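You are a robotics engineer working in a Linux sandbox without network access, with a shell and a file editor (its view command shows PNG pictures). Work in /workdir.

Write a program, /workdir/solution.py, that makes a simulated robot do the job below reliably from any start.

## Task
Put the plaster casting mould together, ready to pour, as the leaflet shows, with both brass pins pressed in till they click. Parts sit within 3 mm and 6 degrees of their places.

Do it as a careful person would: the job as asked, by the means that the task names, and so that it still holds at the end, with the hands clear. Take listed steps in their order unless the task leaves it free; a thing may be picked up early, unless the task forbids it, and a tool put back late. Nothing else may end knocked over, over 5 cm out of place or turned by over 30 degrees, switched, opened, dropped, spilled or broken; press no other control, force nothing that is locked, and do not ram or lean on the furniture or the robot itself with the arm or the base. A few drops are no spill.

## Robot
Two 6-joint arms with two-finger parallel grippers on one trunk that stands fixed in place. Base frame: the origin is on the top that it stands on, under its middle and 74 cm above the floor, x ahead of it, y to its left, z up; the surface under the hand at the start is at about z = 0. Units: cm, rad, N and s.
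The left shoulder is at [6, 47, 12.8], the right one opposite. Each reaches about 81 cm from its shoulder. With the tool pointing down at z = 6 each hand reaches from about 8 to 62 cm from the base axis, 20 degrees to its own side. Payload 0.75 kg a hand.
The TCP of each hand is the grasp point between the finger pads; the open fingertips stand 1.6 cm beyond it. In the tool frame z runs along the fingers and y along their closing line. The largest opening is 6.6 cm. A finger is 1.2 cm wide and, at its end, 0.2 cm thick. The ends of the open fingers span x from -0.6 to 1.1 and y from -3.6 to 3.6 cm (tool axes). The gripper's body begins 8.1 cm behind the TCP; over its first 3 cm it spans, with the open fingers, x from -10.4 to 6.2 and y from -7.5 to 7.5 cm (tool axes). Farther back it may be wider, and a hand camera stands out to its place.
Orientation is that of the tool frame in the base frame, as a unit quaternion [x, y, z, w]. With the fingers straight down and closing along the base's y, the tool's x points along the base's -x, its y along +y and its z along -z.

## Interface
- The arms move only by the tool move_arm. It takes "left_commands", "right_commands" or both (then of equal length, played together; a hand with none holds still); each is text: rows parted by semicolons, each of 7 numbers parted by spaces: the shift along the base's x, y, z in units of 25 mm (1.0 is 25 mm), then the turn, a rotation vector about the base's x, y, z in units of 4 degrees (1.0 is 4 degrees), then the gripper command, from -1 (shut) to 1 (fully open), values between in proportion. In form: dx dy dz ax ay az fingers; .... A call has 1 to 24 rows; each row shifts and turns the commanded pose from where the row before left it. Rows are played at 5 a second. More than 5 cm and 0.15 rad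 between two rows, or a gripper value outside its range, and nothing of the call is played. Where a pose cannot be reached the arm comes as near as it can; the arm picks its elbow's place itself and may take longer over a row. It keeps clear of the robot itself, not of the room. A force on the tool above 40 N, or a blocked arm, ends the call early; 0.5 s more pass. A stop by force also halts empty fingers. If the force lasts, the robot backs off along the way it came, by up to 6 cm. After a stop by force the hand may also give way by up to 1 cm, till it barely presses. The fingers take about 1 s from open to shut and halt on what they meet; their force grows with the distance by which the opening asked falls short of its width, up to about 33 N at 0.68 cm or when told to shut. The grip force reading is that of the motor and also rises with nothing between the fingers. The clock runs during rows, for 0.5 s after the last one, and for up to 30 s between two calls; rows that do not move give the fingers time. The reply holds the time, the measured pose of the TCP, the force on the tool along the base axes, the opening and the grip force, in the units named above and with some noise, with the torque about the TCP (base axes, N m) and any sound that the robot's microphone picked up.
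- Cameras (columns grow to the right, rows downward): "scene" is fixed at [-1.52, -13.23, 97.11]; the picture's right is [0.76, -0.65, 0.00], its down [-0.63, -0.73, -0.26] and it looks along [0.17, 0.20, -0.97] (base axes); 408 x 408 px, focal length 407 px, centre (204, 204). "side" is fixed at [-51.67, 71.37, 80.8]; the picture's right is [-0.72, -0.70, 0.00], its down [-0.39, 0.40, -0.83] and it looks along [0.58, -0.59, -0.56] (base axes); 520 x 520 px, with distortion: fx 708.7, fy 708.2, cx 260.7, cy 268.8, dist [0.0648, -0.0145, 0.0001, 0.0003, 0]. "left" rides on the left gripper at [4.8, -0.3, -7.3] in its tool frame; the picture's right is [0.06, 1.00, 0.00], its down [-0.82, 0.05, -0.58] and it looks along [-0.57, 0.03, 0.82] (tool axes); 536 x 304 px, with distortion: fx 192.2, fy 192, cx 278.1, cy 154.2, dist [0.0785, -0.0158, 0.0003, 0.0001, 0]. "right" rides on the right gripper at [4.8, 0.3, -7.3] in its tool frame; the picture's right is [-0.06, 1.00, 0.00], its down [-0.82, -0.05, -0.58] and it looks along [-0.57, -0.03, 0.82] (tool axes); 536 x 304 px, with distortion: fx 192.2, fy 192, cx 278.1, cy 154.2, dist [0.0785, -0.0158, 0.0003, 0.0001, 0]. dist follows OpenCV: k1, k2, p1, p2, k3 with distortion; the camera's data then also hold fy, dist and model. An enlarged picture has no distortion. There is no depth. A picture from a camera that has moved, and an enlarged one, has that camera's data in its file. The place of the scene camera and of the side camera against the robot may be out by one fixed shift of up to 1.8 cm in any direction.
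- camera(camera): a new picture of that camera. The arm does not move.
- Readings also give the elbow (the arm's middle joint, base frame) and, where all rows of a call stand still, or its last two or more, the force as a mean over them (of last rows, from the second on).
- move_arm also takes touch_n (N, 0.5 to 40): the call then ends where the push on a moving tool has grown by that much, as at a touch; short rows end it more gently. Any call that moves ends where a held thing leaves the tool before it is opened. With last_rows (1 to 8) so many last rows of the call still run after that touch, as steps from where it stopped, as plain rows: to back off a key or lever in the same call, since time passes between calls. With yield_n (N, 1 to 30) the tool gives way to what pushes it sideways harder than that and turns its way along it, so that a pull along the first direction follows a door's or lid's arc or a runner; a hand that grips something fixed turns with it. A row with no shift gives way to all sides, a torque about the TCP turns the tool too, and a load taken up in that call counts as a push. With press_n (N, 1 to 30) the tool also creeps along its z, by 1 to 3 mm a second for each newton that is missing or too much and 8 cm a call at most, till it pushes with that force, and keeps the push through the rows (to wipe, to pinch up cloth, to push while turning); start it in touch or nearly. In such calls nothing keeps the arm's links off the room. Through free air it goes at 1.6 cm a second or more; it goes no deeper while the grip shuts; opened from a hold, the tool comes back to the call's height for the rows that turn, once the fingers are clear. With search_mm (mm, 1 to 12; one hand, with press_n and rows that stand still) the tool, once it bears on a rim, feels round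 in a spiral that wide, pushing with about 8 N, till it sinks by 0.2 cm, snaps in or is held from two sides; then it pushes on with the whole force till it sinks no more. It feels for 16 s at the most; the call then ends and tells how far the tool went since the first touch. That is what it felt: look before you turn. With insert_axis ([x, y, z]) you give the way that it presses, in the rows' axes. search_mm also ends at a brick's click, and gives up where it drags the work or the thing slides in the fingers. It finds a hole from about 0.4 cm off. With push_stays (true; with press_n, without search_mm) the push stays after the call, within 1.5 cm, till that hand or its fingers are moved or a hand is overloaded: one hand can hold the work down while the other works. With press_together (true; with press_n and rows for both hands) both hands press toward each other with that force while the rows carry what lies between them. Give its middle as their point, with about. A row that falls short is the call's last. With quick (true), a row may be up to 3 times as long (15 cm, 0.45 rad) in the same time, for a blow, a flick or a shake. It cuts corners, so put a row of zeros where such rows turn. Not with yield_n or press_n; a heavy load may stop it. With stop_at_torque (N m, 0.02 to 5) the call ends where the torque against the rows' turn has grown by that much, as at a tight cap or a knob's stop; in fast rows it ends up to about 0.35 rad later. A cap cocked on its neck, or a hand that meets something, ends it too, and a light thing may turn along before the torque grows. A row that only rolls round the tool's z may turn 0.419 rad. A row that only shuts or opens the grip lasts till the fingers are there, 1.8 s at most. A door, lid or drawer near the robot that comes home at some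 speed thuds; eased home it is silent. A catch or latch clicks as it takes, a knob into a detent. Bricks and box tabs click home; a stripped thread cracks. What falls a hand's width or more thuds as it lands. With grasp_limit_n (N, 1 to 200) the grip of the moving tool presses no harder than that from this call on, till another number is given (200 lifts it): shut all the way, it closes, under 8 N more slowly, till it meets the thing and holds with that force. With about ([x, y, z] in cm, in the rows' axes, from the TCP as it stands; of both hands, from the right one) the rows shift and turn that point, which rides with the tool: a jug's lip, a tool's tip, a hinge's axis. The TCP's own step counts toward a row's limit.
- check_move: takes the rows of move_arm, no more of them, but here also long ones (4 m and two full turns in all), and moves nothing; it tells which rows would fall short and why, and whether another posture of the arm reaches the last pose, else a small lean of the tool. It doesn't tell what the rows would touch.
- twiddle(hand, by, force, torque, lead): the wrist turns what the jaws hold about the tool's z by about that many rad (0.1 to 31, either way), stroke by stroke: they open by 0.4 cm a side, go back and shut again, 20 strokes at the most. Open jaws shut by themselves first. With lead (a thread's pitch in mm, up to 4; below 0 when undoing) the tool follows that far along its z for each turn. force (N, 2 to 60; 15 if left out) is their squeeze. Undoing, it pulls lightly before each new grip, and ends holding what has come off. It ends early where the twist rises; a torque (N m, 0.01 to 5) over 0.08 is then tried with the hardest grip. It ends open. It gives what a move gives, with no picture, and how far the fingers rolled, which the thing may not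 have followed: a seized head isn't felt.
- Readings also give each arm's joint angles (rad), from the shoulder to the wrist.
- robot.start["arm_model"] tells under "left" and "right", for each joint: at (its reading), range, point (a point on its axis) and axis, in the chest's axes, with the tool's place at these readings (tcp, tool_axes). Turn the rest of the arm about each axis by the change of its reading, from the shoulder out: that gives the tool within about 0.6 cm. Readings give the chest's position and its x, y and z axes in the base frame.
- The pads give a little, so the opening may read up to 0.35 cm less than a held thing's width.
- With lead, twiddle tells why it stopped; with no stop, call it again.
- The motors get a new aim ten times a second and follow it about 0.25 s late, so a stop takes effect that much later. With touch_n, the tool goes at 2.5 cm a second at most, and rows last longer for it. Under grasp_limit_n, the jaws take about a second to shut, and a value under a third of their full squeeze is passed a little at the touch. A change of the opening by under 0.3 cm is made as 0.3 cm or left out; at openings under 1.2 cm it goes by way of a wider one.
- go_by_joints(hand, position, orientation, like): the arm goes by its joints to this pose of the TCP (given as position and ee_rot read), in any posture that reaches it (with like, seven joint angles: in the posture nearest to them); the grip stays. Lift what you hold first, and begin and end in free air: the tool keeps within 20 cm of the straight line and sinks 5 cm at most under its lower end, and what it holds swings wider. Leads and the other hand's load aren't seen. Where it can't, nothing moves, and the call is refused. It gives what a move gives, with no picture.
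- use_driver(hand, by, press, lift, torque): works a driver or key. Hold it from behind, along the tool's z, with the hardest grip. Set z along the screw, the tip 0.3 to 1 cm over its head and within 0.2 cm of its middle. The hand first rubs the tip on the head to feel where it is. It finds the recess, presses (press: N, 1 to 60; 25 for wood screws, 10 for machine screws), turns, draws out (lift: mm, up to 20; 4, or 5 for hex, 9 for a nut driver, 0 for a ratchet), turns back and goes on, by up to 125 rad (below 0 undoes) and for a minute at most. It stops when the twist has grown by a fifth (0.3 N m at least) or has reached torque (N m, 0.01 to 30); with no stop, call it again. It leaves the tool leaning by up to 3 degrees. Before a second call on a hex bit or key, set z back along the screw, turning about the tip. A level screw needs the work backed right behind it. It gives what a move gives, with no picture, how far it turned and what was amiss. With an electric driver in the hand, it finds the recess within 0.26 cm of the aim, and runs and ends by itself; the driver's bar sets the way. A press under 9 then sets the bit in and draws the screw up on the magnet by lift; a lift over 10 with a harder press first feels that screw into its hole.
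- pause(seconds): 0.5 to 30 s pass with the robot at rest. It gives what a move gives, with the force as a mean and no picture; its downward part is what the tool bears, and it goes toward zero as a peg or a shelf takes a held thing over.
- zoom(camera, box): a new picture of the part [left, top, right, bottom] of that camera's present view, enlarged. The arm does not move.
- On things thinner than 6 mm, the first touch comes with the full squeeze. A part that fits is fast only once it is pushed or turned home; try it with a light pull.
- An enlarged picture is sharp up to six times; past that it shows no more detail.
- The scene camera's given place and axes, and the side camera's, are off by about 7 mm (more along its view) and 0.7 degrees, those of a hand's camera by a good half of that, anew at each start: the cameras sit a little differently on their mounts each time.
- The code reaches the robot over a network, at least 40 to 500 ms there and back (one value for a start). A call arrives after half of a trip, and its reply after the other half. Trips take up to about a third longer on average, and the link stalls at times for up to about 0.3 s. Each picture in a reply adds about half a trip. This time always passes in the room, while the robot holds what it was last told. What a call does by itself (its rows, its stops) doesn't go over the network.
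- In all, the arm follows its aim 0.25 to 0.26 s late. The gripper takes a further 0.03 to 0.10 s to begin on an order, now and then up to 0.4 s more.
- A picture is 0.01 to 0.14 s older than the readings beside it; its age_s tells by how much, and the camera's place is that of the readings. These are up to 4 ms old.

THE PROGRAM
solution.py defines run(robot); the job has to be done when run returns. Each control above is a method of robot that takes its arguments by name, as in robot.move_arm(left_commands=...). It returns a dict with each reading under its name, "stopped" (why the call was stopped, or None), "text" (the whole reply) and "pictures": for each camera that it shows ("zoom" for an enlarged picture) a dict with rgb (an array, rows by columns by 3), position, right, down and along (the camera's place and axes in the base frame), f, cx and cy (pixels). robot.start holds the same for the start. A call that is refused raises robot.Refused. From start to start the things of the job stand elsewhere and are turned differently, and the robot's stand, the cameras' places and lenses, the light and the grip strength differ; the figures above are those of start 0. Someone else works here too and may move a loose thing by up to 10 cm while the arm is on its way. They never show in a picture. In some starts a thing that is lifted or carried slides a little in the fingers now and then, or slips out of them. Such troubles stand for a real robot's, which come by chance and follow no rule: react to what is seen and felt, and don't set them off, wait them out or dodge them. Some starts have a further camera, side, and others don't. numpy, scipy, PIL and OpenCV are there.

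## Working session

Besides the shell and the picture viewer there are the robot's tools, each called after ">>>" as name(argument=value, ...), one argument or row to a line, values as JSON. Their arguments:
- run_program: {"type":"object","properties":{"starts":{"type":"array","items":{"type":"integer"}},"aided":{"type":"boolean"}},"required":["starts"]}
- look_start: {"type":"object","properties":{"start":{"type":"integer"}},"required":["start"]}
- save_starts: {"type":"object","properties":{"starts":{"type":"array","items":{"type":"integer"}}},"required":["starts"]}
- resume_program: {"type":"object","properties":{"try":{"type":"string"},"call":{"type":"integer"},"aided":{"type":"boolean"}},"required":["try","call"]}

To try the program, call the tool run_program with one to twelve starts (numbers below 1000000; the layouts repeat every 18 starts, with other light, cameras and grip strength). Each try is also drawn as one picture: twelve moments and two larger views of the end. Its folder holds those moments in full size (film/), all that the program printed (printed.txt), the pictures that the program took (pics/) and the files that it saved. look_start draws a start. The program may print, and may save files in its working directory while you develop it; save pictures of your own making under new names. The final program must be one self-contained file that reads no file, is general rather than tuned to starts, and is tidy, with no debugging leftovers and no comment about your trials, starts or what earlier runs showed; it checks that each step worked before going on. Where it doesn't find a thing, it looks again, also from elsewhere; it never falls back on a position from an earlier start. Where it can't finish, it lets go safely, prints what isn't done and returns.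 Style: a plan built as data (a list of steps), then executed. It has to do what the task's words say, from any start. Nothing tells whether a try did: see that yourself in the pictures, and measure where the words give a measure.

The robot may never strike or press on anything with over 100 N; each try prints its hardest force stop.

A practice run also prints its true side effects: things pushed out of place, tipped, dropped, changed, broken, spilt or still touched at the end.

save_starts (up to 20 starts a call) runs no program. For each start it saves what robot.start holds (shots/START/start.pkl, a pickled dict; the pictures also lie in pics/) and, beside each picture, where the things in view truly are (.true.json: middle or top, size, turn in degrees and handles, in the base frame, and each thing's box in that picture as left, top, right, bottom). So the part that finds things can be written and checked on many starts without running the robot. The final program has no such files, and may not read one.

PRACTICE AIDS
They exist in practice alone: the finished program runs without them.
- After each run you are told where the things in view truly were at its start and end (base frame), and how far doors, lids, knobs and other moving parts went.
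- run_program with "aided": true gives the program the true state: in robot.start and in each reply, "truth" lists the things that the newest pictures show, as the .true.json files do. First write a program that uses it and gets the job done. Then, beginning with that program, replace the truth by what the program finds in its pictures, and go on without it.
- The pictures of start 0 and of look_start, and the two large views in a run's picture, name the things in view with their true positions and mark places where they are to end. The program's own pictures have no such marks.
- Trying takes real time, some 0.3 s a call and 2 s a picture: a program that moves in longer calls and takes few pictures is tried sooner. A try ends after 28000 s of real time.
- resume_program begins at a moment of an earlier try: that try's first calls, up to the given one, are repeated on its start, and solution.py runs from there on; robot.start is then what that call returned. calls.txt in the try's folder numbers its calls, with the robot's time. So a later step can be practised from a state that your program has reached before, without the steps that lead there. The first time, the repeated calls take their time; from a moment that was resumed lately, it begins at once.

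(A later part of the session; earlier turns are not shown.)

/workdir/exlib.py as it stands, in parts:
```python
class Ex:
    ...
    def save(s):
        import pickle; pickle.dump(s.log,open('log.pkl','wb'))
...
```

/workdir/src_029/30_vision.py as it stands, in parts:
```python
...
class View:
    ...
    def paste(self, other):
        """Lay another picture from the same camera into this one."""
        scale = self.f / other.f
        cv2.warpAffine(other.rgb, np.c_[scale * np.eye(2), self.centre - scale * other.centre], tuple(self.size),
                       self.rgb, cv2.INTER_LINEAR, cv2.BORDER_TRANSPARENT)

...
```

View /workdir/w/a.png

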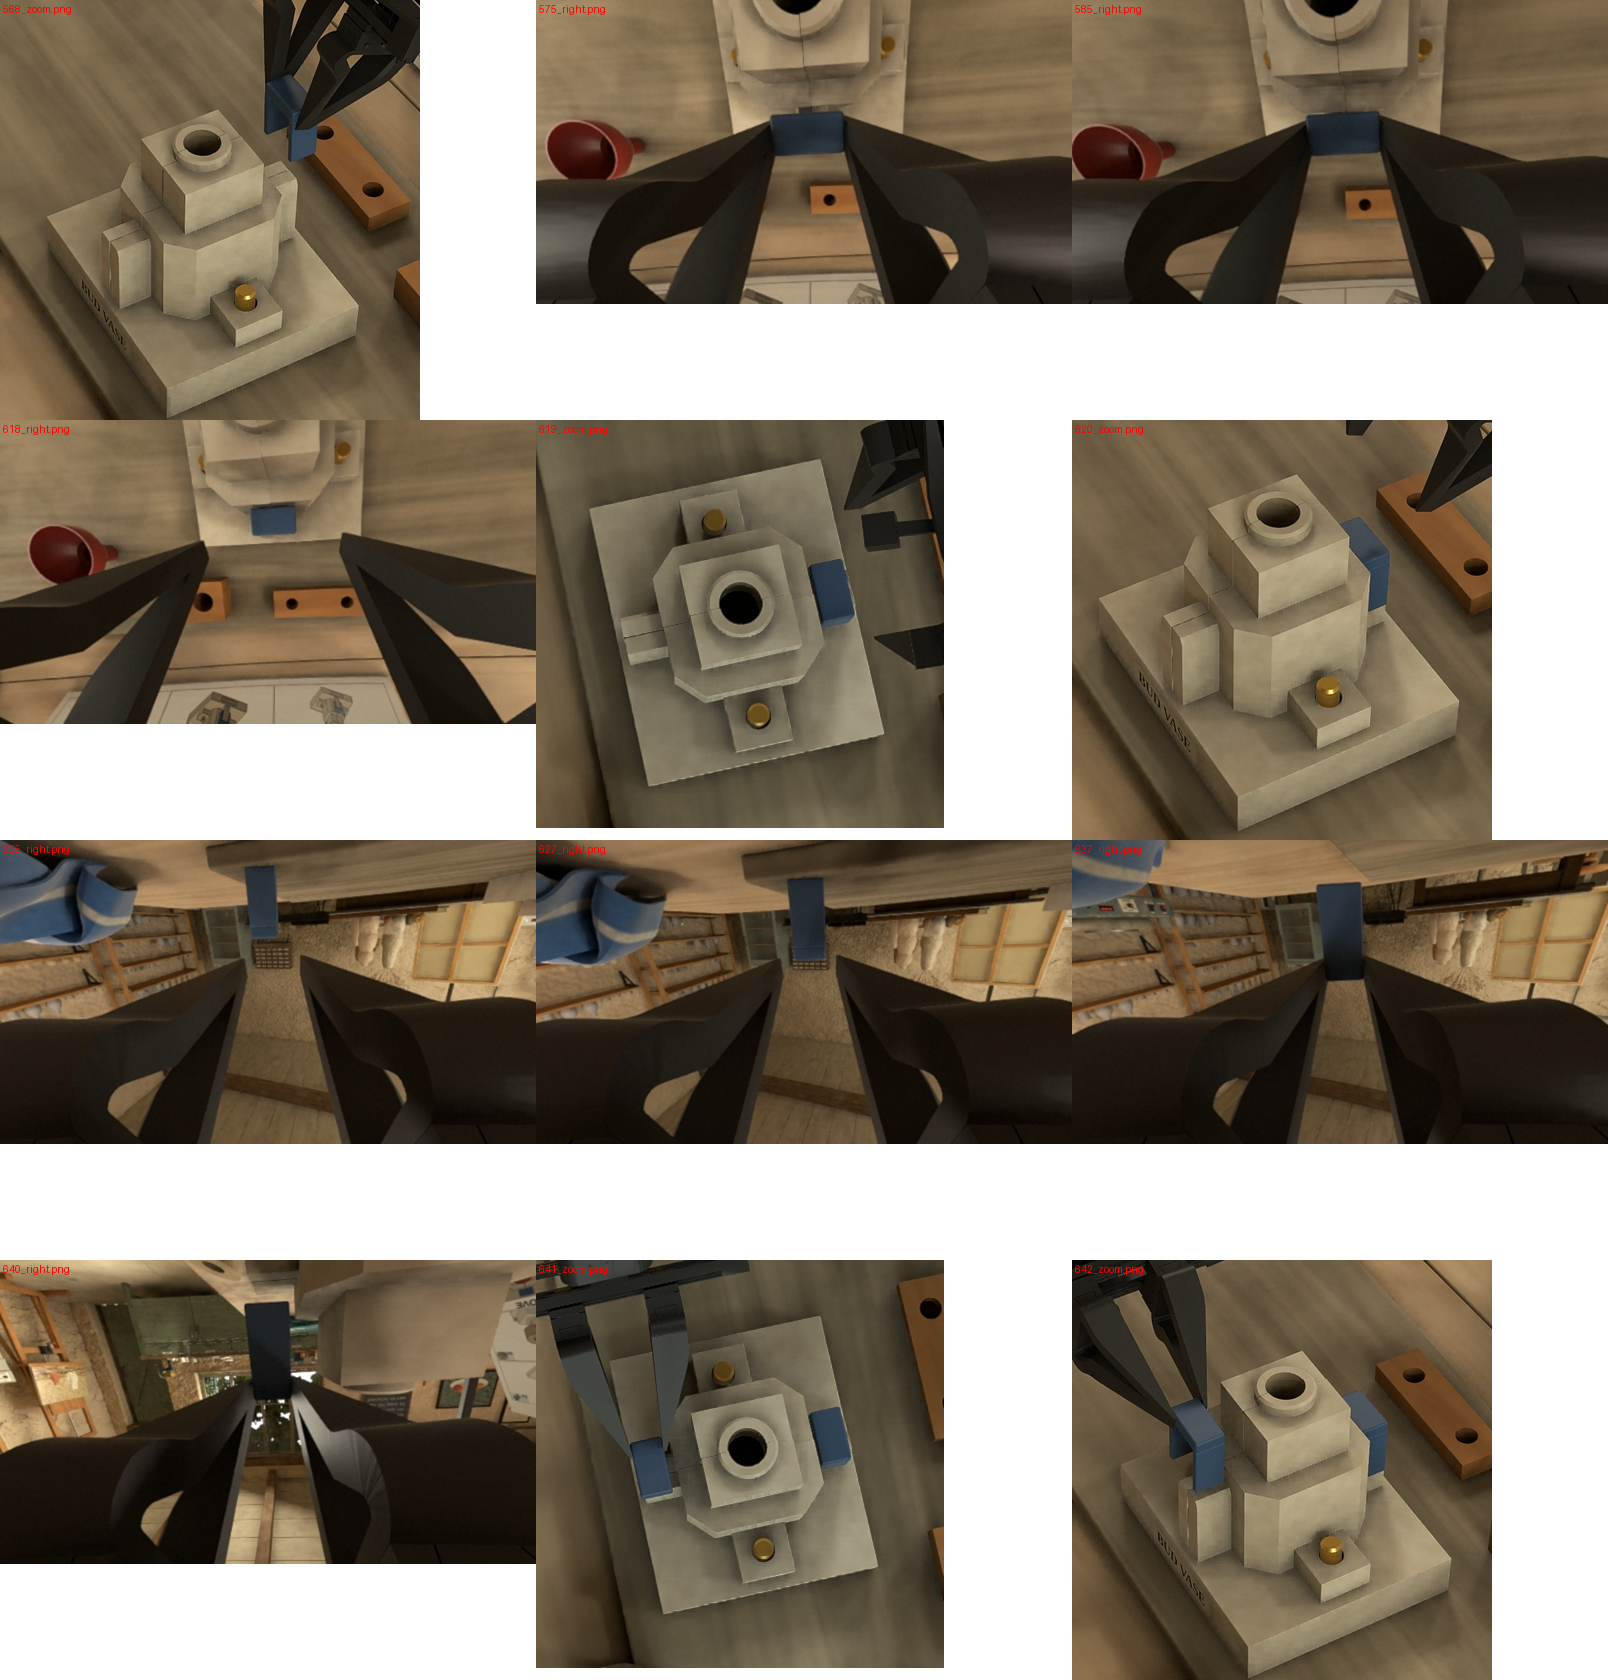

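```bash
cd /workdir; cat src/50_world.py
```

```text
# ------------------------------------------------------------------ the lie of the table

CELL = 0.25
MAP_X, MAP_Y = np.arange(-20, 95, CELL), np.arange(-80, 80, CELL)
MAP_POINTS = grid(MAP_X, MAP_Y).reshape(len(MAP_X), len(MAP_Y), 2)
WORK_AREA = np.array([(-7, -56), (78, 50)])
POLE = Shape([lathe([(4.5, 0), (4.5, 9)], sides=16),
              np.vstack([ring(2.6, 9, sides=12), ring(3.2, 70, (-14, 0), sides=12)])], step=5)
PEDESTAL = Shape([lathe([(10.5, 0), (10.5, 2.2)], sides=16), lathe([(6.5, 0), (6.5, 17)], sides=16)], step=5)
LEAFLET_STAND = Shape([[(x, y, z) for x in (-21, 21) for y, z in ((-9.65, 0), (-9.65, 0.5), (5.4, 26.5), (9.7, 0))]],
                      step=5)
CLOTH_TINT = ((-2.0, -0.15), (-1.0, 2.0))


def map_cells(points):
    return tuple(np.clip(np.rint((points[..., k] - axis[0]) / CELL).astype(int), 0, len(axis) - 1)
                 for k, axis in enumerate((MAP_X, MAP_Y)))


def raise_heights(heights, shape, pose):
    for solid, planes in zip(shape.solids, shape.planes):
        rows, cols = map_cells(moved(pose, solid))
        part = np.s_[rows.min():rows.max() + 1, cols.min():cols.max() + 1]
        planes = planes @ inverse(pose)
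        rise = np.where(np.abs(planes[:, 2]) < 1e-6, 1e-6, planes[:, 2])
        levels = (0.03 * (1 - rise ** 2) - planes[:, 3] - MAP_POINTS[part] @ planes[:, :2].T) / rise
        top, bottom = levels[..., rise > 0].min(-1), levels[..., rise < 0].max(-1)
        heights[part] = np.maximum(heights[part], np.where(top >= bottom, top, 0))


class Terrain:
    """A height map that tells how much room there is round points."""
    REACHES = np.array([-1, 0, 1, 2, 3, 4, 6, 8, 12, 16, 22, 30])

    def __init__(self, heights):
        self.heights = heights
        kernels = [cv2.getStructuringElement(form, (3, 3)) for form in (cv2.MORPH_CROSS, cv2.MORPH_RECT)]
        grown = itertools.accumulate(range(self.REACHES[-1]), lambda h, k: cv2.dilate(h, kernels[k % 2]),
                                     initial=heights)
        layers = [layer for k, layer in enumerate(grown) if k in self.REACHES]
        self.layers = np.stack([cv2.erode(heights, kernels[0])] + layers, -1)
        self.least = np.r_[-np.inf, (self.REACHES[:-1] + 0.5) * CELL].astype(np.float32)

    def room(self, points):
        above = points[..., 2:].astype(np.float32) - self.layers[map_cells(points)]
        return np.maximum(above, self.least).min(-1)


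# ------------------------------------------------------------------ the things on it, and the cameras

GOOD_MATCH, NO_MATCH = 0.42, 0.28
IN_FINGERS = [spread((0.06, 0.015, 0.06), (0.012, 0.028, 0.008)) * scale ** 2 for scale in (0.3, 1, 4, 9)]
AT_REST = [spread((0.06, 0.06, 0.08), 0.02) * scale ** 2 for scale in (1, 4, 10)]
SEATED = [spread(0.1, (0.004, 0.004, 0.03)), *AT_REST]
PUSHED = [spread((way, way, 0.003), (0.0005, 0.0005, 0.07 * way)) for way in (0.03, 0.4, 1.6)]
SEARCHES = {  # for the parts that have no colour of their own: ways to lie, likeliest first, and the match needed
    HALF: [([(down, ALL_ROUND) for down in (-Z, (0.2, 0, -1))], 0.44),
           ([(down, ALL_ROUND) for down in ((0.1, 0.2, -1), (0.1, -0.2, -1), (-0.2, 0, -1))], 0.44),
           (HALF.rests[1:], 0.58)],
    COLLAR: [(COLLAR.rests[::2], 0.5), ([((0.3, 0, -1), ALL_ROUND)], 0.5), (COLLAR.rests[1:2], 0.6)]}


class Thing(Node):
    def __init__(self, kind, local, parent=None):
        super().__init__(local, parent)
        self.kind, self.goal, self.presses, self.shunts, self.clicked = kind, None, 0, 0, False
        self.match, self.doubted, self.ambiguous, self.outlooks = 1.0, False, bool(kind.lookalikes), []

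    @property
    def middle(self):
        return moved(self.pose, self.kind.shape.centre)

    @property
    def bottom(self):
        return moved(self.pose, self.kind.shape.corners)[:, 2].min()

    @property
    def top(self):
        points = moved(self.pose, self.kind.shape.points)
        return points[np.argmax(points[:, 2] - 0.2 * np.linalg.norm((points - self.middle)[:, :2], axis=1))]

    @property
    def item(self):
        return self.kind.shape, self.pose

    def may_have_moved(self, shifts, turns):
        self.loosen(spread(shifts, turns), shift(self.middle))


class Camera(Node):
    def __init__(self, robot, name, arm=None):
        picture = robot.start["pictures"][name]
        self.robot, self.name, self.white = robot, name, None
        self.size, self.lens = np.array(picture["rgb"].shape[1::-1]), View.of(picture)
        super().__init__(inverse(arm.pose) @ self.lens.pose if arm else self.lens.pose, arm)

    def current(self, view):
        view.pose, view.white = self.pose, self.white
        return view

    def learn_white(self, colour):
        """Note how white plaster looks. A fixed camera keeps the brightest look, as shadows have a cast."""
        if self.parent or self.white is None or colour.sum() > self.white.sum():
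            self.white = colour

    def picture(self):
        return self.current(View.of(self.robot.camera(camera=self.name)["pictures"][self.name]))

    def close_up(self, point, reach):
        """A picture that shows at least `reach` round a point, enlarged unless the camera rides on a hand."""
        if self.parent:
            return self.picture()
        lens = self.current(self.lens)
        half = np.clip(reach * lens.pixels_per_cm(point), self.size[0] / 12, self.size.min() / 2 - 1)
        middle = np.clip(lens.project(point) + (self.size - lens.size) / 2, half + 0.5, self.size - half - 0.5)
        reply = self.robot.zoom(camera=self.name, box=np.r_[middle - half, middle + half].tolist())
        return self.current(View.of(reply["pictures"]["zoom"]))

    def mosaic(self):
        """The whole work area in one sharp picture."""
        view = self.picture()
        detail = view.pixels_per_cm(np.r_[WORK_AREA.mean(0), 0])
        whole, side = view.cut((0, 0), view.size, 8.5 / detail), self.size[0] * detail / 8.5
        area = view.project(np.insert(grid(*np.linspace(*WORK_AREA, 20).T), 2, 0, axis=1))
        area = area[view.contains(area)]
        counts = np.ceil(np.ptp(area, axis=0) / side).astype(int)
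        for pixel in grid(*map(np.linspace, area.min(0) + side / 2, area.max(0) - side / 2, counts)):
            if np.any(np.abs(area - pixel).max(1) < side / 2):
                spot = view.on_level(pixel, 0)
                whole.paste(self.close_up(spot, 0.52 * side / view.pixels_per_cm(spot)))
        return whole


class World:
    """All that is known of the things. `places` lists for each part where it belongs on the foot.

    A mirage is a thing that the fixed cameras have shown and that a hand has not borne out.
    """

    def __init__(self, robot, places):
        self.belief, self.things, self.mirages, self.places = Belief(), [], [], places
        self.cloth, self.unseen = np.zeros((2, *MAP_POINTS.shape[:2]), bool)
        self.arms = [self.belief.add(Arm(robot, name), spread(0.012, 0.04)) for name in ("right", "left")]
        self.fixed = [self.belief.add(Camera(robot, name), spread(1.3, 0.012))
                      for name in ("scene", "side") if name in robot.start["pictures"]]
        for arm in self.arms:
            arm.camera = self.belief.add(Camera(robot, arm.name, arm), spread((0.25, 0.25, 0.5), 0.005))
            self.observe_fingers(arm, arm.camera.lens)

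    def all_of(self, kind):
        return [thing for thing in self.things if thing.kind is kind]

    def loose_parts(self):
        return [thing for thing in self.things if thing.kind in PARTS and not thing.goal]

    @property
    def foot(self):
        return self.all_of(FOOT)[0]

    @property
    def board(self):
        return self.all_of(BOARD)[0]

    @property
    def is_calibrated(self):
        return any(arm.calibrated for arm in self.arms)

    def is_over_foot(self, thing):
        return np.all(np.abs(moved(inverse(self.foot.pose), thing.middle)[:2]) < FOOT.shape.corners.max(0)[:2])

    def depth_sunk(self, thing, motion):
        """How far a motion would take a loose part into the board or the table, once that can be told."""
        if thing.kind not in PARTS or thing.parent or not self.is_calibrated:
            return 0.0
        corners = moved(inverse(self.board.pose) @ motion @ thing.pose, thing.kind.shape.corners)
        over_board = np.all(np.abs(corners[:, :2]) < BOARD.shape.corners.max(0)[:2] - 1, axis=1)
        return max(np.max(BOARD_TOP * over_board - corners[:, 2]), 0.0)

    def is_double(self, thing, motion):
        """Whether a motion would take a loose thing to where another of its kind is."""
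        return thing.parent is None and any(
            np.linalg.norm(moved(motion, thing.middle) - other.middle) < thing.kind.shape.radius / 3
            for other in self.all_of(thing.kind) if other is not thing)

    def fixtures(self):
        return [(POLE, np.eye(4))] + [(PEDESTAL, shift(arm.shoulder * (1, 1, 0))) for arm in self.arms]

    def heights(self, without=()):
        heights = np.zeros(MAP_POINTS.shape[:2], np.float32)
        for thing in self.things:
            if thing not in without and thing.parent not in self.arms:
                raise_heights(heights, LEAFLET_STAND if thing.kind is LEAFLET else thing.kind.shape, thing.pose)
            if thing.kind is BOARD:
                for *seat, radius in SEATS[PIN] + SEATS[FUNNEL]:
                    heights[np.linalg.norm(MAP_POINTS - moved(thing.pose, seat)[:2], axis=2) < radius] = seat[2]
        return heights

    def ground(self):
        """The heights of all that loose parts can lie on."""
        return self.heights([thing for thing in self.things if thing.kind not in (BOARD, FOOT) and not thing.goal])

    def heaps(self):
        """The heights allowed for cloth, and for whatever may lie out of sight where no part is known to be."""
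        unknown = self.unseen.astype(np.uint8)
        for thing in self.things:
            if thing.kind in PARTS and thing.parent is None:
                cell = map_cells(thing.middle)
                cv2.circle(unknown, (int(cell[1]), int(cell[0])), int((thing.kind.shape.radius + 5) / CELL), 0, -1)
        return np.minimum(2 * CELL * cv2.distanceTransform(unknown | self.cloth, cv2.DIST_L2, 3), 12)

    def obstacles(self, without=()):
        heights = np.maximum(self.heights(without), self.heaps())
        if not self.is_calibrated:
            heights = cv2.dilate(heights, np.ones((17, 17))) + 1.0
        for item in self.fixtures():
            raise_heights(heights, *item)
        return heights

    def screens(self, camera, without=()):
        """All that may stand in a camera's way to some things. The board itself hides only what lies beside it."""
        beside = any(thing.kind in PARTS and thing.bottom < BOARD_TOP / 2 for thing in without)
        screens = [(thing.kind.shape if beside else thing.kind.tinted, thing.pose, 0.04 * (thing.kind in PARTS))
                   for thing in self.things if thing not in without]
        for arm in self.arms:
            frames = arm.frames(arm.q + arm.offsets)
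            screens += [(*item, 0.06) for item in arm.fingers(FINGERS)]
            if arm is not camera.parent:
                screens += [(PALM, frames[5], 0.3), (LINK, frames[1], 0.3), (LINK, frames[2], 0.3)]
        return screens + [(POLE, np.eye(4), 0.0)]

    # -------------------------------------------------------------- following things that are known

    def align(self, camera, view, node, items, screens, detail):
        """Lay items that ride on a node over a picture. Gives the motion, and what to tell the belief."""
        view = camera.current(view)
        edges = expected_edges(view, items, screens)
        if edges.weights.sum() < 25:
            return None, None
        about = edges.points.mean(0)
        slopes = self.belief.slopes(node, about, camera)
        doubt = self.belief.doubt(slopes) + spread(0.025, 0.003)
        found = register(view, items, doubt, about, screens, detail)
        return twisted(found.closest, about), (slopes, doubt, found.twist, found.covariance)

    def observe(self, camera, view, thing, enough=GOOD_MATCH):
        """Correct the belief by a picture of a thing. Tells whether it is there, or None if that cannot be told."""
        screens = self.screens(camera, [thing])
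        motion, news = self.align(camera, view, thing, [thing.item], screens, thing.kind.detail)
        if motion is None:
            return None
        score, seen = quality(view, thing.kind, motion @ thing.pose, screens)
        _, doubt, twist, _ = news
        if score < enough or twist @ np.linalg.solve(doubt, twist) > 40:
            return None if seen < 0.4 or NO_MATCH < score < enough else False
        if self.depth_sunk(thing, motion) > 1.6 or self.is_double(thing, motion):
            return False
        self.belief.absorb(*news)
        if thing.kind is FOOT and seen > 0.5:
            on, _ = tint_spots(camera.current(view), *thing.item, screens)
            camera.learn_white(np.median(sample(view.rgb, on[None])[0], axis=0).astype(np.float32))
        return True

    def refit(self, camera, view, thing, leeways, guesses=(), at=None, ceiling=1.0):
        """Observe a thing that may have slid or tipped, or be at another guess, taking the least leeway that fits.

        It turns about its middle, or else `at` a frame of its own. A match above `ceiling` earns no more leeway.
        """
        at = shift(thing.kind.shape.centre) if at is None else at
        screens, known, options = self.screens(camera, [thing]), self.belief.covariance, []
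        for (level, leeway), (rank, guess) in itertools.product(enumerate(leeways), enumerate([thing.local, *guesses])):
            thing.local, self.belief.covariance = guess, known.copy()
            thing.loosen(leeway, thing.pose @ at)
            motion, news = self.align(camera, view, thing, [thing.item], screens, thing.kind.detail)
            sound = motion is not None and news[2] @ np.linalg.solve(news[1], news[2]) < 25
            score = 0.0
            if sound:
                score = quality(view, thing.kind, motion @ thing.pose, screens)[0] - self.depth_sunk(thing, motion) / 7
            merit = max(min(score, ceiling), GOOD_MATCH) - 0.04 * level - 0.03 * (rank > 0)
            options.append((merit, max(score, GOOD_MATCH), guess, self.belief.covariance))
        _, thing.match, thing.local, self.belief.covariance = max(options, key=lambda option: option[0])
        return self.observe(camera, view, thing)

    def check(self, camera, view, thing):
        """Observe a thing; with a fixed camera, only once that has seen the foot.

        If the camera overhead shows much of the foot and it does not match, it has been pushed, with all that is on it.
        """
        if camera.parent or thing.kind is not FOOT:
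            return self.observe(camera, view, thing) if camera.parent or camera.white is not None else None
        verdict = self.observe(camera, view, thing, enough=0.55)
< truncated lines 293-296 >
...else None

    def tell_apart(self, camera, view, thing):
        """Settle by a picture which way round a thing lies, if one way matches clearly best."""
        kind, screens, motions = thing.kind, self.screens(camera, [thing]), (np.eye(4), *thing.kind.lookalikes)
        poses = [fitted_pose(camera.current(view), kind, thing.pose @ m, spread(0.35, 0.08), screens) for m in motions]
        scores = np.array([quality(view, kind, pose, screens)[0] for pose in poses])
        best = scores.argmax()
        if scores[best] > max(scores[0] + 0.05, GOOD_MATCH):
            thing.displace(motions[best])
            thing.may_have_moved(0.35, 0.08)
            self.observe(camera, view, thing)
            self.rest(thing)
        thing.ambiguous = scores[best] < max(np.sort(scores)[-2] + 0.11, 0.65)

    def has_toppled(self, camera, view, kind, pose, without=()):
        """Whether a picture shows a coloured part that should stand at a pose much rather as lying there."""
        middle = moved(pose, kind.shape.centre)
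        spot = self.ground_at(camera.current(view), view.project(middle[None]))[0]
        if not kind.tint or np.linalg.norm(spot - middle) > 30:
            return False
        lying, _ = identify(view, kind, spot, [rest for rest in kind.rests if rest[0][2] > -0.9],
                            self.screens(camera, [*without, self.board, self.foot]))
        return lying > max(quality(view, kind, pose, self.screens(camera, without))[0] + 0.12, 0.65)

    def review(self, camera, view, without=()):
        """Observe all that a picture shows sharply. Gives the loose things that it shows not to be there."""
        return [thing for thing in self.things
                if thing not in without and thing.kind not in (LEAFLET, BOARD) and thing.parent not in self.arms
                and camera.current(view).pixels_per_cm(thing.middle) > 0.7 * thing.kind.detail
                and self.check(camera, view, thing) is False and not thing.clicked]

    def share_seen(self, lens, pose, thing):
        """How much of a thing a camera would see from a pose."""
        view = View(lens.rgb, pose, lens.f, lens.centre)
        screens = [(*other.item, 0.0) for other in self.things if other is not thing] + [(POLE, np.eye(4), 0.0)]
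        return in_sight(view, moved(thing.pose, thing.kind.shape.inner), screens).mean()

    def observe_fingers(self, arm, view):
        """Learn how a hand's camera sits from its open fingers, once two pictures agree on where they are."""
        blades = arm.fingers(BLADES)
        motion, news = self.align(arm.camera, view, arm, blades, [], 8.0)
        if motion is not None and agreement(view, [(shape, motion @ pose) for shape, pose in blades])[0] > 0.6:
            tip = moved(inverse(arm.camera.pose) @ motion @ arm.pose, TIP)
            if any(np.linalg.norm(tip - earlier) < 0.15 for earlier in arm.tips):
                self.belief.absorb(*news)
            arm.tips.append(tip)

    def look(self, things, cameras):
        """Look at things with cameras. Tells for each whether it is where it is thought to be (None: unseen)."""
        verdicts = [[] for _ in things]
        for camera in cameras:
            points = np.vstack([moved(thing.pose, thing.kind.shape.inner) for thing in things])
            shown = in_sight(camera.current(camera.lens), points, self.screens(camera, things))
            if shown.mean() < 0.05:
                continue
            middle = (points.min(0) + points.max(0)) / 2
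            view = camera.close_up(middle, np.linalg.norm(points - middle, axis=1).max() + 2)
            for thing, verdict in zip(things, verdicts):
                verdict.append(self.check(camera, view, thing))
        return [True if True in verdict else False if False in verdict else None for verdict in verdicts]

    def rest(self, thing):
        """Use that a thing rests on what is under it, and flat where it can."""
        kind = thing.kind
        ground = self.ground()
        down = -thing.pose[2, :3]
        if kind.is_round and abs(down[2]) < 0.99:
            thing.displace(turn(Z * ((np.arctan2(down[1], down[0]) + SPIN / 2) % SPIN - SPIN / 2)))
        tilt = levelling(kind, thing.pose)
        skin = np.vstack([kind.shape.corners, kind.shape.points])
        points = moved(turn(tilt, thing.middle) @ thing.pose, skin)
        levels = ground[map_cells(points[points[:, 2] < points[:, 2].min() + 0.15])]
        most = (0.2 if kind.shape.radius < 3 else 0.08) * (2 if np.ptp(ground[map_cells(points)]) < 0.1 else 1)
        if (np.ptp(levels) < 0.1 and np.linalg.norm(tilt) < most) or not kind.grasps:
            height = {FOOT: BOARD_TOP, BOARD: 0}.get(kind, np.median(levels)) - points[:, 2].min()
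            self.belief.measure(self.belief.slopes(thing, thing.middle)[2:5], np.r_[height, tilt[:2]],
                                (0.03, *[0.04 / kind.shape.radius] * 2))
        else:
            points = moved(thing.pose, skin)
            gaps = points[:, 2] - cv2.erode(ground, np.ones((3, 3)))[map_cells(points)]
            self.belief.measure(self.belief.slopes(thing, points[gaps.argmin()])[2:3], -gaps.min(keepdims=True), 0.4)

    # -------------------------------------------------------------- finding things

    def missing(self):
        return [kind for kind, count in WANTED.items() if len(self.all_of(kind)) < count]

    def forget(self, thing):
        self.things = [other for other in self.things if thing not in (other, other.parent)]

    def doubt_all(self):
        """Give up what has been learnt, but for how the fitted parts sit on the foot."""
        self.things, self.mirages = [thing for thing in self.things if thing.goal or thing.kind is FOOT], []
        for foot in self.all_of(FOOT):
            foot.may_have_moved(1.0, (0.006, 0.006, 0.05))
        for node in (*self.fixed, *self.arms, *(arm.camera for arm in self.arms)):
            self.belief.covariance[node.slot, node.slot] += node.prior
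        for arm in self.arms:
            arm.calibrated, arm.outlooks = False, []

    def is_free(self, kind, pose):
        """Whether a thing could be there without being in something that is known."""
        points = moved(pose, kind.shape.inner)
        solids = [(thing.kind.tinted, thing.pose, 0.0) for thing in self.things if thing.kind is not LEAFLET]
        solids += [(LEAFLET_STAND, thing.pose @ shift(0, 0, -1), -0.7) for thing in self.all_of(LEAFLET)]
        slack = 0.3 if self.is_calibrated else 2.5
        solids += [(shape, at @ shift(0, 0, -1.6 * slack), -slack) for shape, at in self.fixtures()]
        return kind not in PARTS or all(np.mean(shape.distance(moved(inverse(at), points)) < margin) < 0.25
                                        for shape, at, margin in solids)

    def is_new(self, camera, kind, pose):
        """Whether a thing seen at a pose has room there, and is in line with no known one and no mirage."""
        eye, known = camera.pose[:3, 3], self.things + self.mirages * (camera.parent is None)
        ray = unit(moved(pose, kind.shape.centre) - eye)
        misses = [np.linalg.norm(np.cross(thing.middle - eye, ray)) for thing in known if thing.kind is kind]
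        return min(misses, default=np.inf) > min(kind.shape.radius / 2, 2.0) and self.is_free(kind, pose)

    def ground_at(self, view, pixels):
        """Where the rays through pixels meet the mould, or else a level between the table's and the board's."""
        spots = view.on_level(pixels, 0.8)
        if self.all_of(BOARD) and self.all_of(FOOT):
            mould = [thing for thing in self.things if thing.goal and thing.kind in (HALF, COLLAR)] + [self.foot]
            for level in np.arange(BOARD_TOP + FOOT_TOP, min(18, view.eye[2] - 2), 0.8):
                tops = view.on_level(pixels, level)
                for thing in mould:
                    hit = thing.kind.shape.distance(moved(inverse(thing.pose), tops - 0.4 * Z)) < 0
                    spots[hit] = tops[hit]
        return spots

    def unexplained(self, view):
        """A picture without the edges of the things that are known."""
        edges = expected_edges(view, [thing.item for thing in self.things if thing.kind not in (BOARD, LEAFLET)])
        return View(view.rgb, view.pose, view.f, view.centre, view.white, edges.points)

    def candidates(self, camera, view, kind, rests):
        """Spots in a picture where a thing of some kind may lie, best first."""
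        found, kept, screens = [], [], self.screens(camera, self.all_of(BOARD) + self.all_of(FOOT))
        spacing = view.f * (0.12 if kind is HALF else 0.2)
        for spot in self.ground_at(view, grid(*[np.arange(spacing / 3, n + spacing / 2, spacing) for n in view.size])):
            reach = 0.55 * spacing / view.pixels_per_cm(spot)
            near = np.all(np.abs(spot[:2] - np.clip(spot[:2], *WORK_AREA)) < reach)
            if kind in PARTS:
                near &= BOARD.shape.distance(moved(inverse(self.board.pose), spot[None]))[0] < reach + 16
            if near and (camera.parent is None or np.linalg.norm(spot - view.eye) < 45):
                found += seek(view, kind, ways_to_lie(kind, rests, spot), reach, places=3)
        for _, pose in sorted(found, key=lambda entry: -entry[0]):
            under = np.r_[moved(pose, kind.shape.centre)[:2], moved(pose, kind.shape.corners)[:, 2].min()]
            spot = self.ground_at(view, view.project(under[None]))[0]
            pose = shift(spot - under) @ pose
            apart = all(np.linalg.norm(spot - other) > 0.7 * kind.shape.radius for other in kept)
            if apart and np.all(spot[:2] == np.clip(spot[:2], *WORK_AREA)) and self.is_free(kind, pose) \
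                    and in_sight(view, moved(pose, kind.shape.inner), screens).mean() > 0.25:
                kept.append(spot)
                yield spot

    def adopt(self, camera, view, kind, pose, doubt):
        thing = self.belief.add(Thing(kind, pose), np.zeros((6, 6)))
        thing.ride_on(camera)
        thing.fix(thing.local)
        thing.ride_on(None)
        thing.may_have_moved(doubt, (kind.tilt / 2, kind.tilt / 2, 0.05))
        self.things.append(thing)
        self.observe(camera, view, thing)
        if thing.ambiguous:
            self.tell_apart(camera, view, thing)
        return thing

    def find_seated(self, camera, view, kind, poses):
        """Add things that a picture shows at any of some exact poses."""
        screens = self.screens(camera)
        for pose in poses:
            middle = moved(pose, kind.shape.centre)
            taken = any(np.linalg.norm(thing.middle - middle) < 1.5 for thing in self.all_of(kind))
            if kind in self.missing() and not taken:
                pose = fitted_pose(view, kind, pose, spread(0.15, 0.03), screens, reach=5)
                score, seen = quality(view, kind, pose, screens)
                if score > 0.55 and seen > 0.3 and not self.has_toppled(camera, view, kind, pose):
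                    self.adopt(camera, view, kind, pose, 0.2)

    def find_leaflet(self, camera, view):
        """The leaflet stands behind the board and faces it."""
        options = []
        for spot in grid(np.arange(-15, 16, 3), np.arange(24, 34, 3), [0]):
            tried = [self.board.pose @ shift(spot) @ turn(Z * heading) for heading in np.arange(-20, 21, 2.5) * DEG]
            for _, pose in seek(view, LEAFLET, tried, 2):
                pose = fitted_pose(view, LEAFLET, pose, spread((1, 1, 0.05), (0.002, 0.002, 0.04)), reach=12)
                options.append((quality(view, LEAFLET, pose, self.screens(camera))[0], pose))
        score, pose = max(options, key=lambda option: option[0], default=(0.0, None))
        if score > GOOD_MATCH:
            self.things.append(self.belief.add(Thing(LEAFLET, inverse(self.board.pose) @ pose, self.board),
                                               spread(0.5, 0.01)))

    def find(self, camera, view, kind):
        """Add the things of a kind that are missing, as far as a picture shows them."""
        if kind not in self.missing() or (kind not in (BOARD, FOOT) and {BOARD, FOOT} & set(self.missing())):
            return
        view = camera.current(view)
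        if kind is LEAFLET:
            return self.find_leaflet(camera, view)
        if kind in PARTS:
            self.find_seated(camera, view, kind, [self.board.pose @ shift(seat[:3]) for seat in SEATS.get(kind, ())]
                             + [self.foot.pose @ place for owner, place in self.places if owner is kind])
        for rests, enough in SEARCHES.get(kind, [(kind.rests, 0.58 if kind in PARTS else 0.44)]):
            judged, view = [], self.unexplained(view) if kind in SEARCHES else view
            for spot in itertools.islice(self.candidates(camera, view, kind, rests), 7):
                if kind not in self.missing():
                    return
                screens = self.screens(camera, self.all_of(BOARD) + self.all_of(FOOT))
                score, pose = identify(view, kind, spot, rests, screens)
                if 0.42 < score < 0.72 and view.pixels_per_cm(spot) < 2 * kind.detail and camera.parent is None:
                    closer = camera.close_up(spot, 2 * kind.shape.radius)
                    closer.explained = view.explained
                    score, pose = identify(closer, kind, spot, rests, screens)
                if score > enough + 0.12 and self.is_new(camera, kind, pose):
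                    self.rest(self.adopt(camera, view, kind, pose, 1.0))
                elif score > enough:
                    judged.append((score, pose))
            for _, pose in sorted(judged, key=lambda entry: -entry[0]):
                if kind in self.missing() and self.is_new(camera, kind, pose):
                    self.rest(self.adopt(camera, view, kind, pose, 1.0))
            if kind not in self.missing():
                return

    def map_cloth(self, camera, view):
        """Mark each big patch of cloth colour, and what the picture leaves out away from the board."""
        points = np.insert(MAP_POINTS, 2, 1.5, axis=2)
        cloth = sample(camera.current(view).likeness(CLOTH_TINT), view.project(points)) > 0.5
        for thing in self.all_of(CLAMP) + self.all_of(LEAFLET):
            cloth[cloth] = ~thing.kind.shape.hides(moved(inverse(thing.pose), view.eye),
                                                   moved(inverse(thing.pose), points[cloth] * (1, 1, 0.1)), grow=0.5)
        cloth = cv2.morphologyEx(cloth.astype(np.uint8), cv2.MORPH_OPEN, np.ones((3, 3)))
        cloth = cv2.morphologyEx(cloth, cv2.MORPH_CLOSE, cv2.getStructuringElement(cv2.MORPH_ELLIPSE, (17, 17)))
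        _, labels, stats, _ = cv2.connectedComponentsWithStats(cloth)
        self.cloth = (cloth > 0) & (stats[labels, cv2.CC_STAT_AREA] * CELL ** 2 > 25)
        beyond_board = np.abs(moved(inverse(self.board.pose), points)) - BOARD.shape.corners.max(0)
        self.unseen = ~view.contains(view.project(points)) & (beyond_board[..., :2].max(2) > 5)
```

```bash
cd /workdir; python3 - <<'E'
from PIL import Image, ImageDraw
ps=[f'runs/030_start333/pics/{n}.png' for n in ('654_right','676_right','677_zoom','678_zoom')]
W=Image.new('RGB',(1608,1250),'white')
for i,p in enumerate(ps):
    a=Image.open(p).convert('RGB'); a=a.resize((int(a.width*1.5),int(a.height*1.5)),Image.LANCZOS)
    W.paste(a,((i%2)*804,(i//2)*460))
W.save('w/a.png')
E
cat src/60_planner.py
```

```text
# ------------------------------------------------------------------ choosing how to move

STAND_OFF, LIFT = 5.0, 4.0
RELAY_COST, LEG_COST = 5.0, 0.8
DOWN = turn(Y * np.pi)
ARM_BALLS = {1: np.array([(0, 0, 18, 3.6), (0, 0, 24, 3.6), (0, 0, 30, 3.6), (6, 0, 30, 3.8)]),
             2: np.array([(0, 0, z, 3.4) for z in (6, 12, 18, 24, 30)]), 5: PALM_BALLS}


@dataclass(eq=False)
class Step:
    """One part to fit, with its pose on the foot."""
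    name: str
    kind: Kind
    place: np.ndarray
    entry: float                # how far above its place it meets what takes it
    rise: float                 # the height above its place at which it arrives
    drops: tuple = (0.0,)       # the heights above its place from which it may be let go
    aside: tuple = (0, 0, 0)    # the side from which it comes in, to keep clear of its neighbours
    rests_on: Kind = FOOT
    press: float = 0.0          # the force with which it may be pressed home
    clicks: bool = False
    slides: bool = False        # whether it can be drawn into place where it sits


@dataclass
class Goal:
    """Where a step's part is to go: halfway between its place and where the parts that bear it would have it."""
    step: Step
    foot: Thing
    bearers: list

    @property
    def pose(self):
        spot = self.step.place[:3, 3]
        slips = [moved(thing.local @ inverse(thing.goal.step.place), spot) - spot for thing in self.bearers]
        return self.foot.pose @ shift(np.mean(slips or [0 * spot], axis=0) * (0.5, 0.5, 0)) @ self.step.place


def raised(pose, height):
    return shift(0, 0, height) @ pose


def backed(pose, distance):
    return pose @ shift(0, 0, -distance)


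def variants(kind):
    """The motions that leave a part looking the same."""
    spins = SPIN * np.arange(round(ALL_ROUND / SPIN) if kind.is_round else 1)
    return np.array([twin @ turn(Z * spin) for twin in kind.twins for spin in spins])


def crowding(room, wanted):
    return np.where(room > -0.15, np.maximum(1 - room / wanted, 0) ** 2, np.inf)


class Space:
    """The room that an arm has among the things as they lie. A cost is infinite where a move cannot be made.

    `slack` lets the joints pass their working ranges by a little, for a part that is in the hand already.
    """

    def __init__(self, arm, terrain, slack=0.0):
        self.arm, self.terrain, self.slack = arm, terrain, slack

    def rooms(self, q, openings):
        """The least room round the fingers, and round the rest of the arm, in each posture."""
        frames = self.arm.frames(q + self.arm.offsets)
        finger = FINGER_POINTS + np.multiply.outer(openings / 2, Y)[..., None, :]
        fingers = moved(frames[5], np.concatenate([finger, finger * (1, -1, 1)], -2))
        body = [(self.terrain.room(moved(frames[k], balls[:, :3])) - balls[:, 3]).min(-1)
                for k, balls in ARM_BALLS.items()]
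        return self.terrain.room(fingers + TIP_LEEWAY).min(-1), np.min(body, axis=0)

    def rate(self, stages):
        """The cost of passing through stages, each a stack of tool poses with the openings of the fingers."""
        cost = np.where(stages[0][0][..., 2, 2] < 0.2, 0.0, np.inf)
        postures = np.zeros((len(stages), *cost.shape, 6))
        for q, (poses, _) in zip(postures, stages):
            live = np.isfinite(cost)
            q[live] = self.arm.readings_at(poses[live])
            sound = (posture_room(q) > -self.slack) & (np.abs(q - postures[0]).max(-1) < 1)
            cost[~sound] = np.inf
        for q, (_, openings) in zip(postures, stages):
            live = np.isfinite(cost)
            fingers, body = self.rooms(q[live], np.broadcast_to(openings, cost.shape)[live])
            cost[live] = np.maximum(cost[live], 5 * crowding(fingers, 0.55) + 6 * crowding(body, 1.8))
        refused = sum(12 * np.exp(-np.sum((postures - q) ** 2, axis=-1) / 0.25 ** 2) for q in self.arm.barred)
        return cost + np.max(strain(postures) + refused, axis=0)

    def rate_handling(self, tools, widths, openings, rise=LIFT):
        """The cost of coming along the fingers to tool poses, shutting and rising; or of the reverse."""
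        return self.rate([(backed(tools, back), openings) for back in (0, 1.5, 3, STAND_OFF)]
                         + [(raised(tools, up), widths) for up in (rise / 2, rise)])

    def rate_grasps(self, kind, grasps, poses, rise=LIFT):
        """The cost of handling a part at poses, for each of its variants and each grasp; more if tried before."""
        tools = (poses[..., None, :, :] @ variants(kind))[..., None, :, :] @ np.array([g.pose for g in grasps])
        widths, openings = np.array([(g.width, g.opening) for g in grasps]).T
        repeats = sum(2.5 * np.exp(-np.sum((tools - tried)[..., :3, :] ** 2 * (3, 3, 3, 0.2), axis=(-1, -2)))
                      for tried in self.arm.tried)
        return self.rate_handling(tools, widths, openings, rise) + 0.4 * np.maximum(-tools[..., 2, 0], 0) + repeats

    def rate_stops(self, kind, stops):
        """The same for the best variant at each of many stops."""
        batches = [stops[k:k + 16] for k in range(0, len(stops), 16)]
        return np.vstack([self.rate_grasps(kind, kind.grasps, batch).min(1) for batch in batches])

    def rate_goal(self, kind, grasps, goal):
        """The same at a goal, for each height from which the part is let go."""
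        return np.array([self.rate_grasps(kind, grasps, raised(goal.pose, drop), goal.step.rise - drop) + 0.8 * drop
                         for drop in goal.step.drops])

    def viewpoints(self, point, distance):
        """Tool poses from which the hand's camera has a point before it, with their costs."""
        ahead = moved(self.arm.camera.local, distance * unit((0, -0.3, 1)))
        angles = grid(np.arange(0, 360, 20), np.arange(-40, 61, 20))
        poses = np.array([shift(point) @ turn(Z * heading) @ turn(Y * lean) @ DOWN @ shift(-ahead)
                          for heading, lean in angles * DEG])
        stages = [(raised(poses, up), opening) for up in (0, -2.5) for opening in (WIDEST, WIDEST / 3)]
        return poses, self.rate(stages) + 2.0 * (angles[:, 1] < -30)

    def least_room(self, q):
        arm = self.arm
        fingers, body = self.rooms(q, np.array(arm.width))
        if arm.held is None:
            return np.minimum(fingers, body)
        skin = arm.held.kind.shape.points
        load = moved(arm.pose_at(q), moved(arm.held.local, skin[::1 + len(skin) // 80]))
        return np.min([fingers, body, self.terrain.room(load).min(-1)], axis=0)

    def route(self, goal):
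        """Joint readings to pass through on a clear way to a posture, with as wide a berth as can be had."""
        arm, dice, ends = self.arm, np.random.default_rng(0), np.array([self.arm.q, goal])
        poses, rooms = arm.pose_at(ends), self.least_room(ends)
        if rooms[1] < -0.4:
            raise Trouble(f"the {arm.name} hand has no room where it is to go")
        higher = arm.readings_at(np.vstack([raised(poses, up) for up in (3, 7, 13)]))
        anchors = np.vstack([ends, higher[posture_room(higher) > 0]])
        a, b = dice.choice(anchors, (2, 240))
        strays = dice.normal((0, -0.7, -0.4, 0, 0, 0), (1, 1, 1, 0.5, 1, 0.5), a.shape) * dice.uniform(0, 0.5, (240, 1))
        stations = np.clip(a + (b - a) * np.clip(dice.uniform(-0.4, 1.4, a.shape), 0, 1) + strays, *JOINT_RANGE.T)

        def is_clear(q):
            away = np.linalg.norm(arm.pose_at(q)[:, None, :3, 3] - poses[:, :3, 3], axis=2)
            wanted = np.min(np.minimum(rooms, 0.7 * rooms) - 0.1 + 0.07 * berth * away, axis=1)
            return self.least_room(q) >= np.minimum(wanted, berth)

        for berth in (2.4, 1.4, 0.7):
            inner = np.vstack([anchors[2:], stations])
            path = shortest_path(np.vstack([ends, inner[is_clear(inner)]]), is_clear)
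            if path is not None:
                return path
        raise Trouble(f"the {arm.name} arm has no clear way")


def shortest_path(stations, is_clear):
    """The stations to pass from the first to the second, trying straight legs between them as they are needed."""
    lengths = np.linalg.norm((stations[:, None] - stations) * (1, 1, 1, 0.4, 0.5, 0.2), axis=2)
    lengths, tried = lengths + LEG_COST, set()
    for _ in range(1200):
        distances, toward = dijkstra(lengths, indices=1, return_predecessors=True)
        if np.isinf(distances[0]):
            break
        path = [0]
        while path[-1] != 1:
            path.append(toward[path[-1]])
        for i, j in set(zip(path[:-1], path[1:])) - tried:
            tried.add((i, j))
            a, b = stations[[i, j]]
            if not is_clear(np.linspace(a, b, 2 + int(30 * np.abs(b - a).max()))).all():
                lengths[i, j] = lengths[j, i] = np.inf
        if np.isfinite(lengths[path[:-1], path[1:]]).all():
            return stations[path[1:]]
    return None


def strain(q):
    """The cost of postures near the ends of the joints' ranges, stretched far, or with a straight wrist."""
    return (2.5 * crowding(posture_room(q), 0.06) + 1.5 * np.maximum(1 - (q[..., 2] - 0.5) / 0.5, 0) ** 2
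            + 1.5 * np.maximum(1 - (q[..., 4] - 0.28) / 0.4, 0) ** 2)


def best_index(costs):
    return np.unravel_index(np.argmin(costs), costs.shape)


@dataclass
class Transfer:
    """One carry of a part: by which arm and grasp, on which variant of it, and to which stops if not to its place."""
    cost: float
    thing: Thing
    arm: Arm
    variant: np.ndarray
    grasp: Grasp
    stops: np.ndarray = ()


def resting_places(world, thing, dense=False, ignoring=(), rests=None):
    """Poses on free parts of the board, some way apart, where a part can be set down between two carries."""
    kind, poses, (spacing, step) = thing.kind, [], (4.0, 20 * DEG) if dense else (9.0, 30 * DEG)
    free = np.abs(world.obstacles([thing, *ignoring]) - BOARD_TOP) < 0.4
    room = CELL * cv2.distanceTransform(free.astype(np.uint8), cv2.DIST_L2, 3)
    spots = moved(world.board.pose, grid(np.arange(-33, 34), np.arange(-12, 13), [BOARD_TOP]))
    for lying in resting_poses(kind, rests or kind.rests[:kind.steady], step):
        rooms = room[map_cells(spots[:, None] + moved(lying, np.vstack([kind.shape.corners, kind.shape.inner])))].min(1)
        while rooms.max() > (0.7 if kind is HALF else 2.0):
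            spot = spots[rooms.argmax()]
            poses.append(shift(spot) @ lying)
            rooms[np.linalg.norm(spots - spot, axis=1) < spacing] = 0
    return np.reshape(poses, (-1, 4, 4))


def plan_transfer(world, thing, goal, stops=(), ignoring=()):
    """The best next carry of a part: straight to its goal or by way of some stops; with no goal, just to a stop."""
    kind, terrain = thing.kind, Terrain(world.obstacles([thing, *ignoring]))
    spaces, flaws = [Space(arm, terrain) for arm in world.arms], np.array([g.cost for g in kind.grasps])
    take = np.array([space.rate_grasps(kind, kind.grasps, thing.pose) for space in spaces]) + flaws
    give = np.full_like(take[:, 0], np.inf)
    if goal:
        give = np.array([space.rate_goal(kind, kind.grasps, goal).min(axis=(0, 1)) for space in spaces])
    onward = give
    if len(stops) and np.isfinite(take).any():
        there = np.array([space.rate_stops(kind, stops) for space in spaces])
        for _ in range(2):
            beyond = (there + flaws + onward[:, None]).min(axis=(0, 2))[:, None] if goal else 0.0
            via = there + RELAY_COST + beyond
            onward = np.minimum(give, via.min(1))
    total = take + onward[:, None]
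    hand, variant, grasp = best_index(total)
    transfer = Transfer(total.min(), thing, world.arms[hand], variants(kind)[variant], kind.grasps[grasp])
    if onward[hand, grasp] < give[hand, grasp]:
        costs = via[hand, :, grasp]
        transfer.stops = stops[np.argsort(costs)[:np.sum(costs < costs.min() + 1.0)]]
    return transfer


def cheapest(transfers):
    return min(transfers, key=lambda transfer: transfer.cost)


def plan_delivery(world, things, goal, ignoring=()):
    """The best next carry of any of some parts toward a goal, with ever more stops to choose from till it is good."""
    best = cheapest(plan_transfer(world, thing, goal, (), ignoring) for thing in things)
    for dense, good in ((False, 1.3 * RELAY_COST), (True, 3 * RELAY_COST)):
        if best.cost > good:
            best = cheapest(plan_transfer(world, thing, goal, resting_places(world, thing, dense, ignoring), ignoring)
                            for thing in things)
    return best


def plan_move(world, things, goal):
    """The best next carry for a goal: that of one of the parts meant for it, or of another that is in their way."""
    best = plan_delivery(world, things, goal)
    others = world.loose_parts()
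    ideal = best if best.cost < 2.5 * RELAY_COST else plan_delivery(world, things, goal, others)
    if ideal.cost >= best.cost - RELAY_COST:
        return best
    sites = np.array([moved(pose, ideal.thing.kind.shape.centre)
                      for pose in (ideal.thing.pose, goal.pose, *ideal.stops[:1])])
    for other in others:
        distance = np.linalg.norm(sites - other.middle, axis=1).min()
        if other is not ideal.thing and distance < 16:
            stops = resting_places(world, other)
            away = np.linalg.norm(moved(stops, other.kind.shape.centre[None]) - sites, axis=2).min(1)
            clearing = plan_transfer(world, other, None, stops[away > 26])
            if clearing.cost > 2 * RELAY_COST:
                clearing = plan_transfer(world, other, None, stops[away > 18])
            clearing.cost += (min(plan_delivery(world, [ideal.thing], goal, [other]).cost, 100 + distance)
                              + RELAY_COST * other.shunts)
            best = cheapest([best, clearing])
    return best


def fingertips_down(heading, roll, pitch):
    """A pose of the shut fingers in which their lowest spot is at the origin."""
    tool = turn(Z * heading) @ turn((roll, pitch, 0)) @ DOWN
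    return tool @ shift(X * np.clip(4 * tool[2, 0], -0.4, 0.4) - TIP)


TOUCHES = np.array([fingertips_down(*angles) for angles in
                    grid(np.arange(0, 360, 15), np.arange(-15, 16, 5), np.arange(-35, 36, 5)) * DEG])


def plan_touch(world, thing, spots):
    """The best way for shut fingertips to pass through spots on and over a thing: its cost, the arm and the touch."""
    terrain, stages = Terrain(world.obstacles([thing])), [(shift(spot) @ TOUCHES, 0.0) for spot in spots]
    costs = np.array([Space(arm, terrain).rate(stages) + 25 * (1 + TOUCHES[:, 2, 2])
                      + 0.15 * np.linalg.norm(arm.readings_at(stages[0][0]) - arm.q, axis=1) for arm in world.arms])
    hand, touch = best_index(costs)
    return costs.min(), world.arms[hand], TOUCHES[touch]


def plan_drag(world, thing):
    """The best way to draw a low part to where it is easier to take: the arm, the touch and the shift; or None."""
    kind, heights = thing.kind, world.obstacles([thing])
    spaces, options = [Space(arm, Terrain(heights)) for arm in world.arms], []

    def hardship(way):
        return min(space.rate_grasps(kind, kind.grasps, shift(way) @ thing.pose).min() for space in spaces)

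    rolls = kind.is_round and abs(thing.pose[2, 2]) < 0.5
    headings = np.outer(SIDES, unit(thing.pose[:3, 2] * (1, 1, 0))) if rolls else ring(1, 0, sides=8)
    for way in (distance * heading for distance in (2, 4, 7, 10) for heading in headings):
        track = moved(thing.pose, kind.shape.inner) + np.linspace(0, way, 12)[:, None]
        if np.mean(heights[map_cells(track)] > track[..., 2]) < 0.05 and hardship(way) < hardship(0 * way) - 2:
            cost, arm, touch = plan_touch(world, thing, thing.top + np.array([0 * Z, 3.5 * Z, way, way + 2 * Z]))
            options.append((cost + hardship(way) + 0.4 * np.linalg.norm(way), (arm, touch, way)))
    cost, drag = min(options, key=lambda option: option[0], default=(np.inf, None))
    return drag if np.isfinite(cost) and thing.top[2] - thing.bottom < 3.5 else None
```

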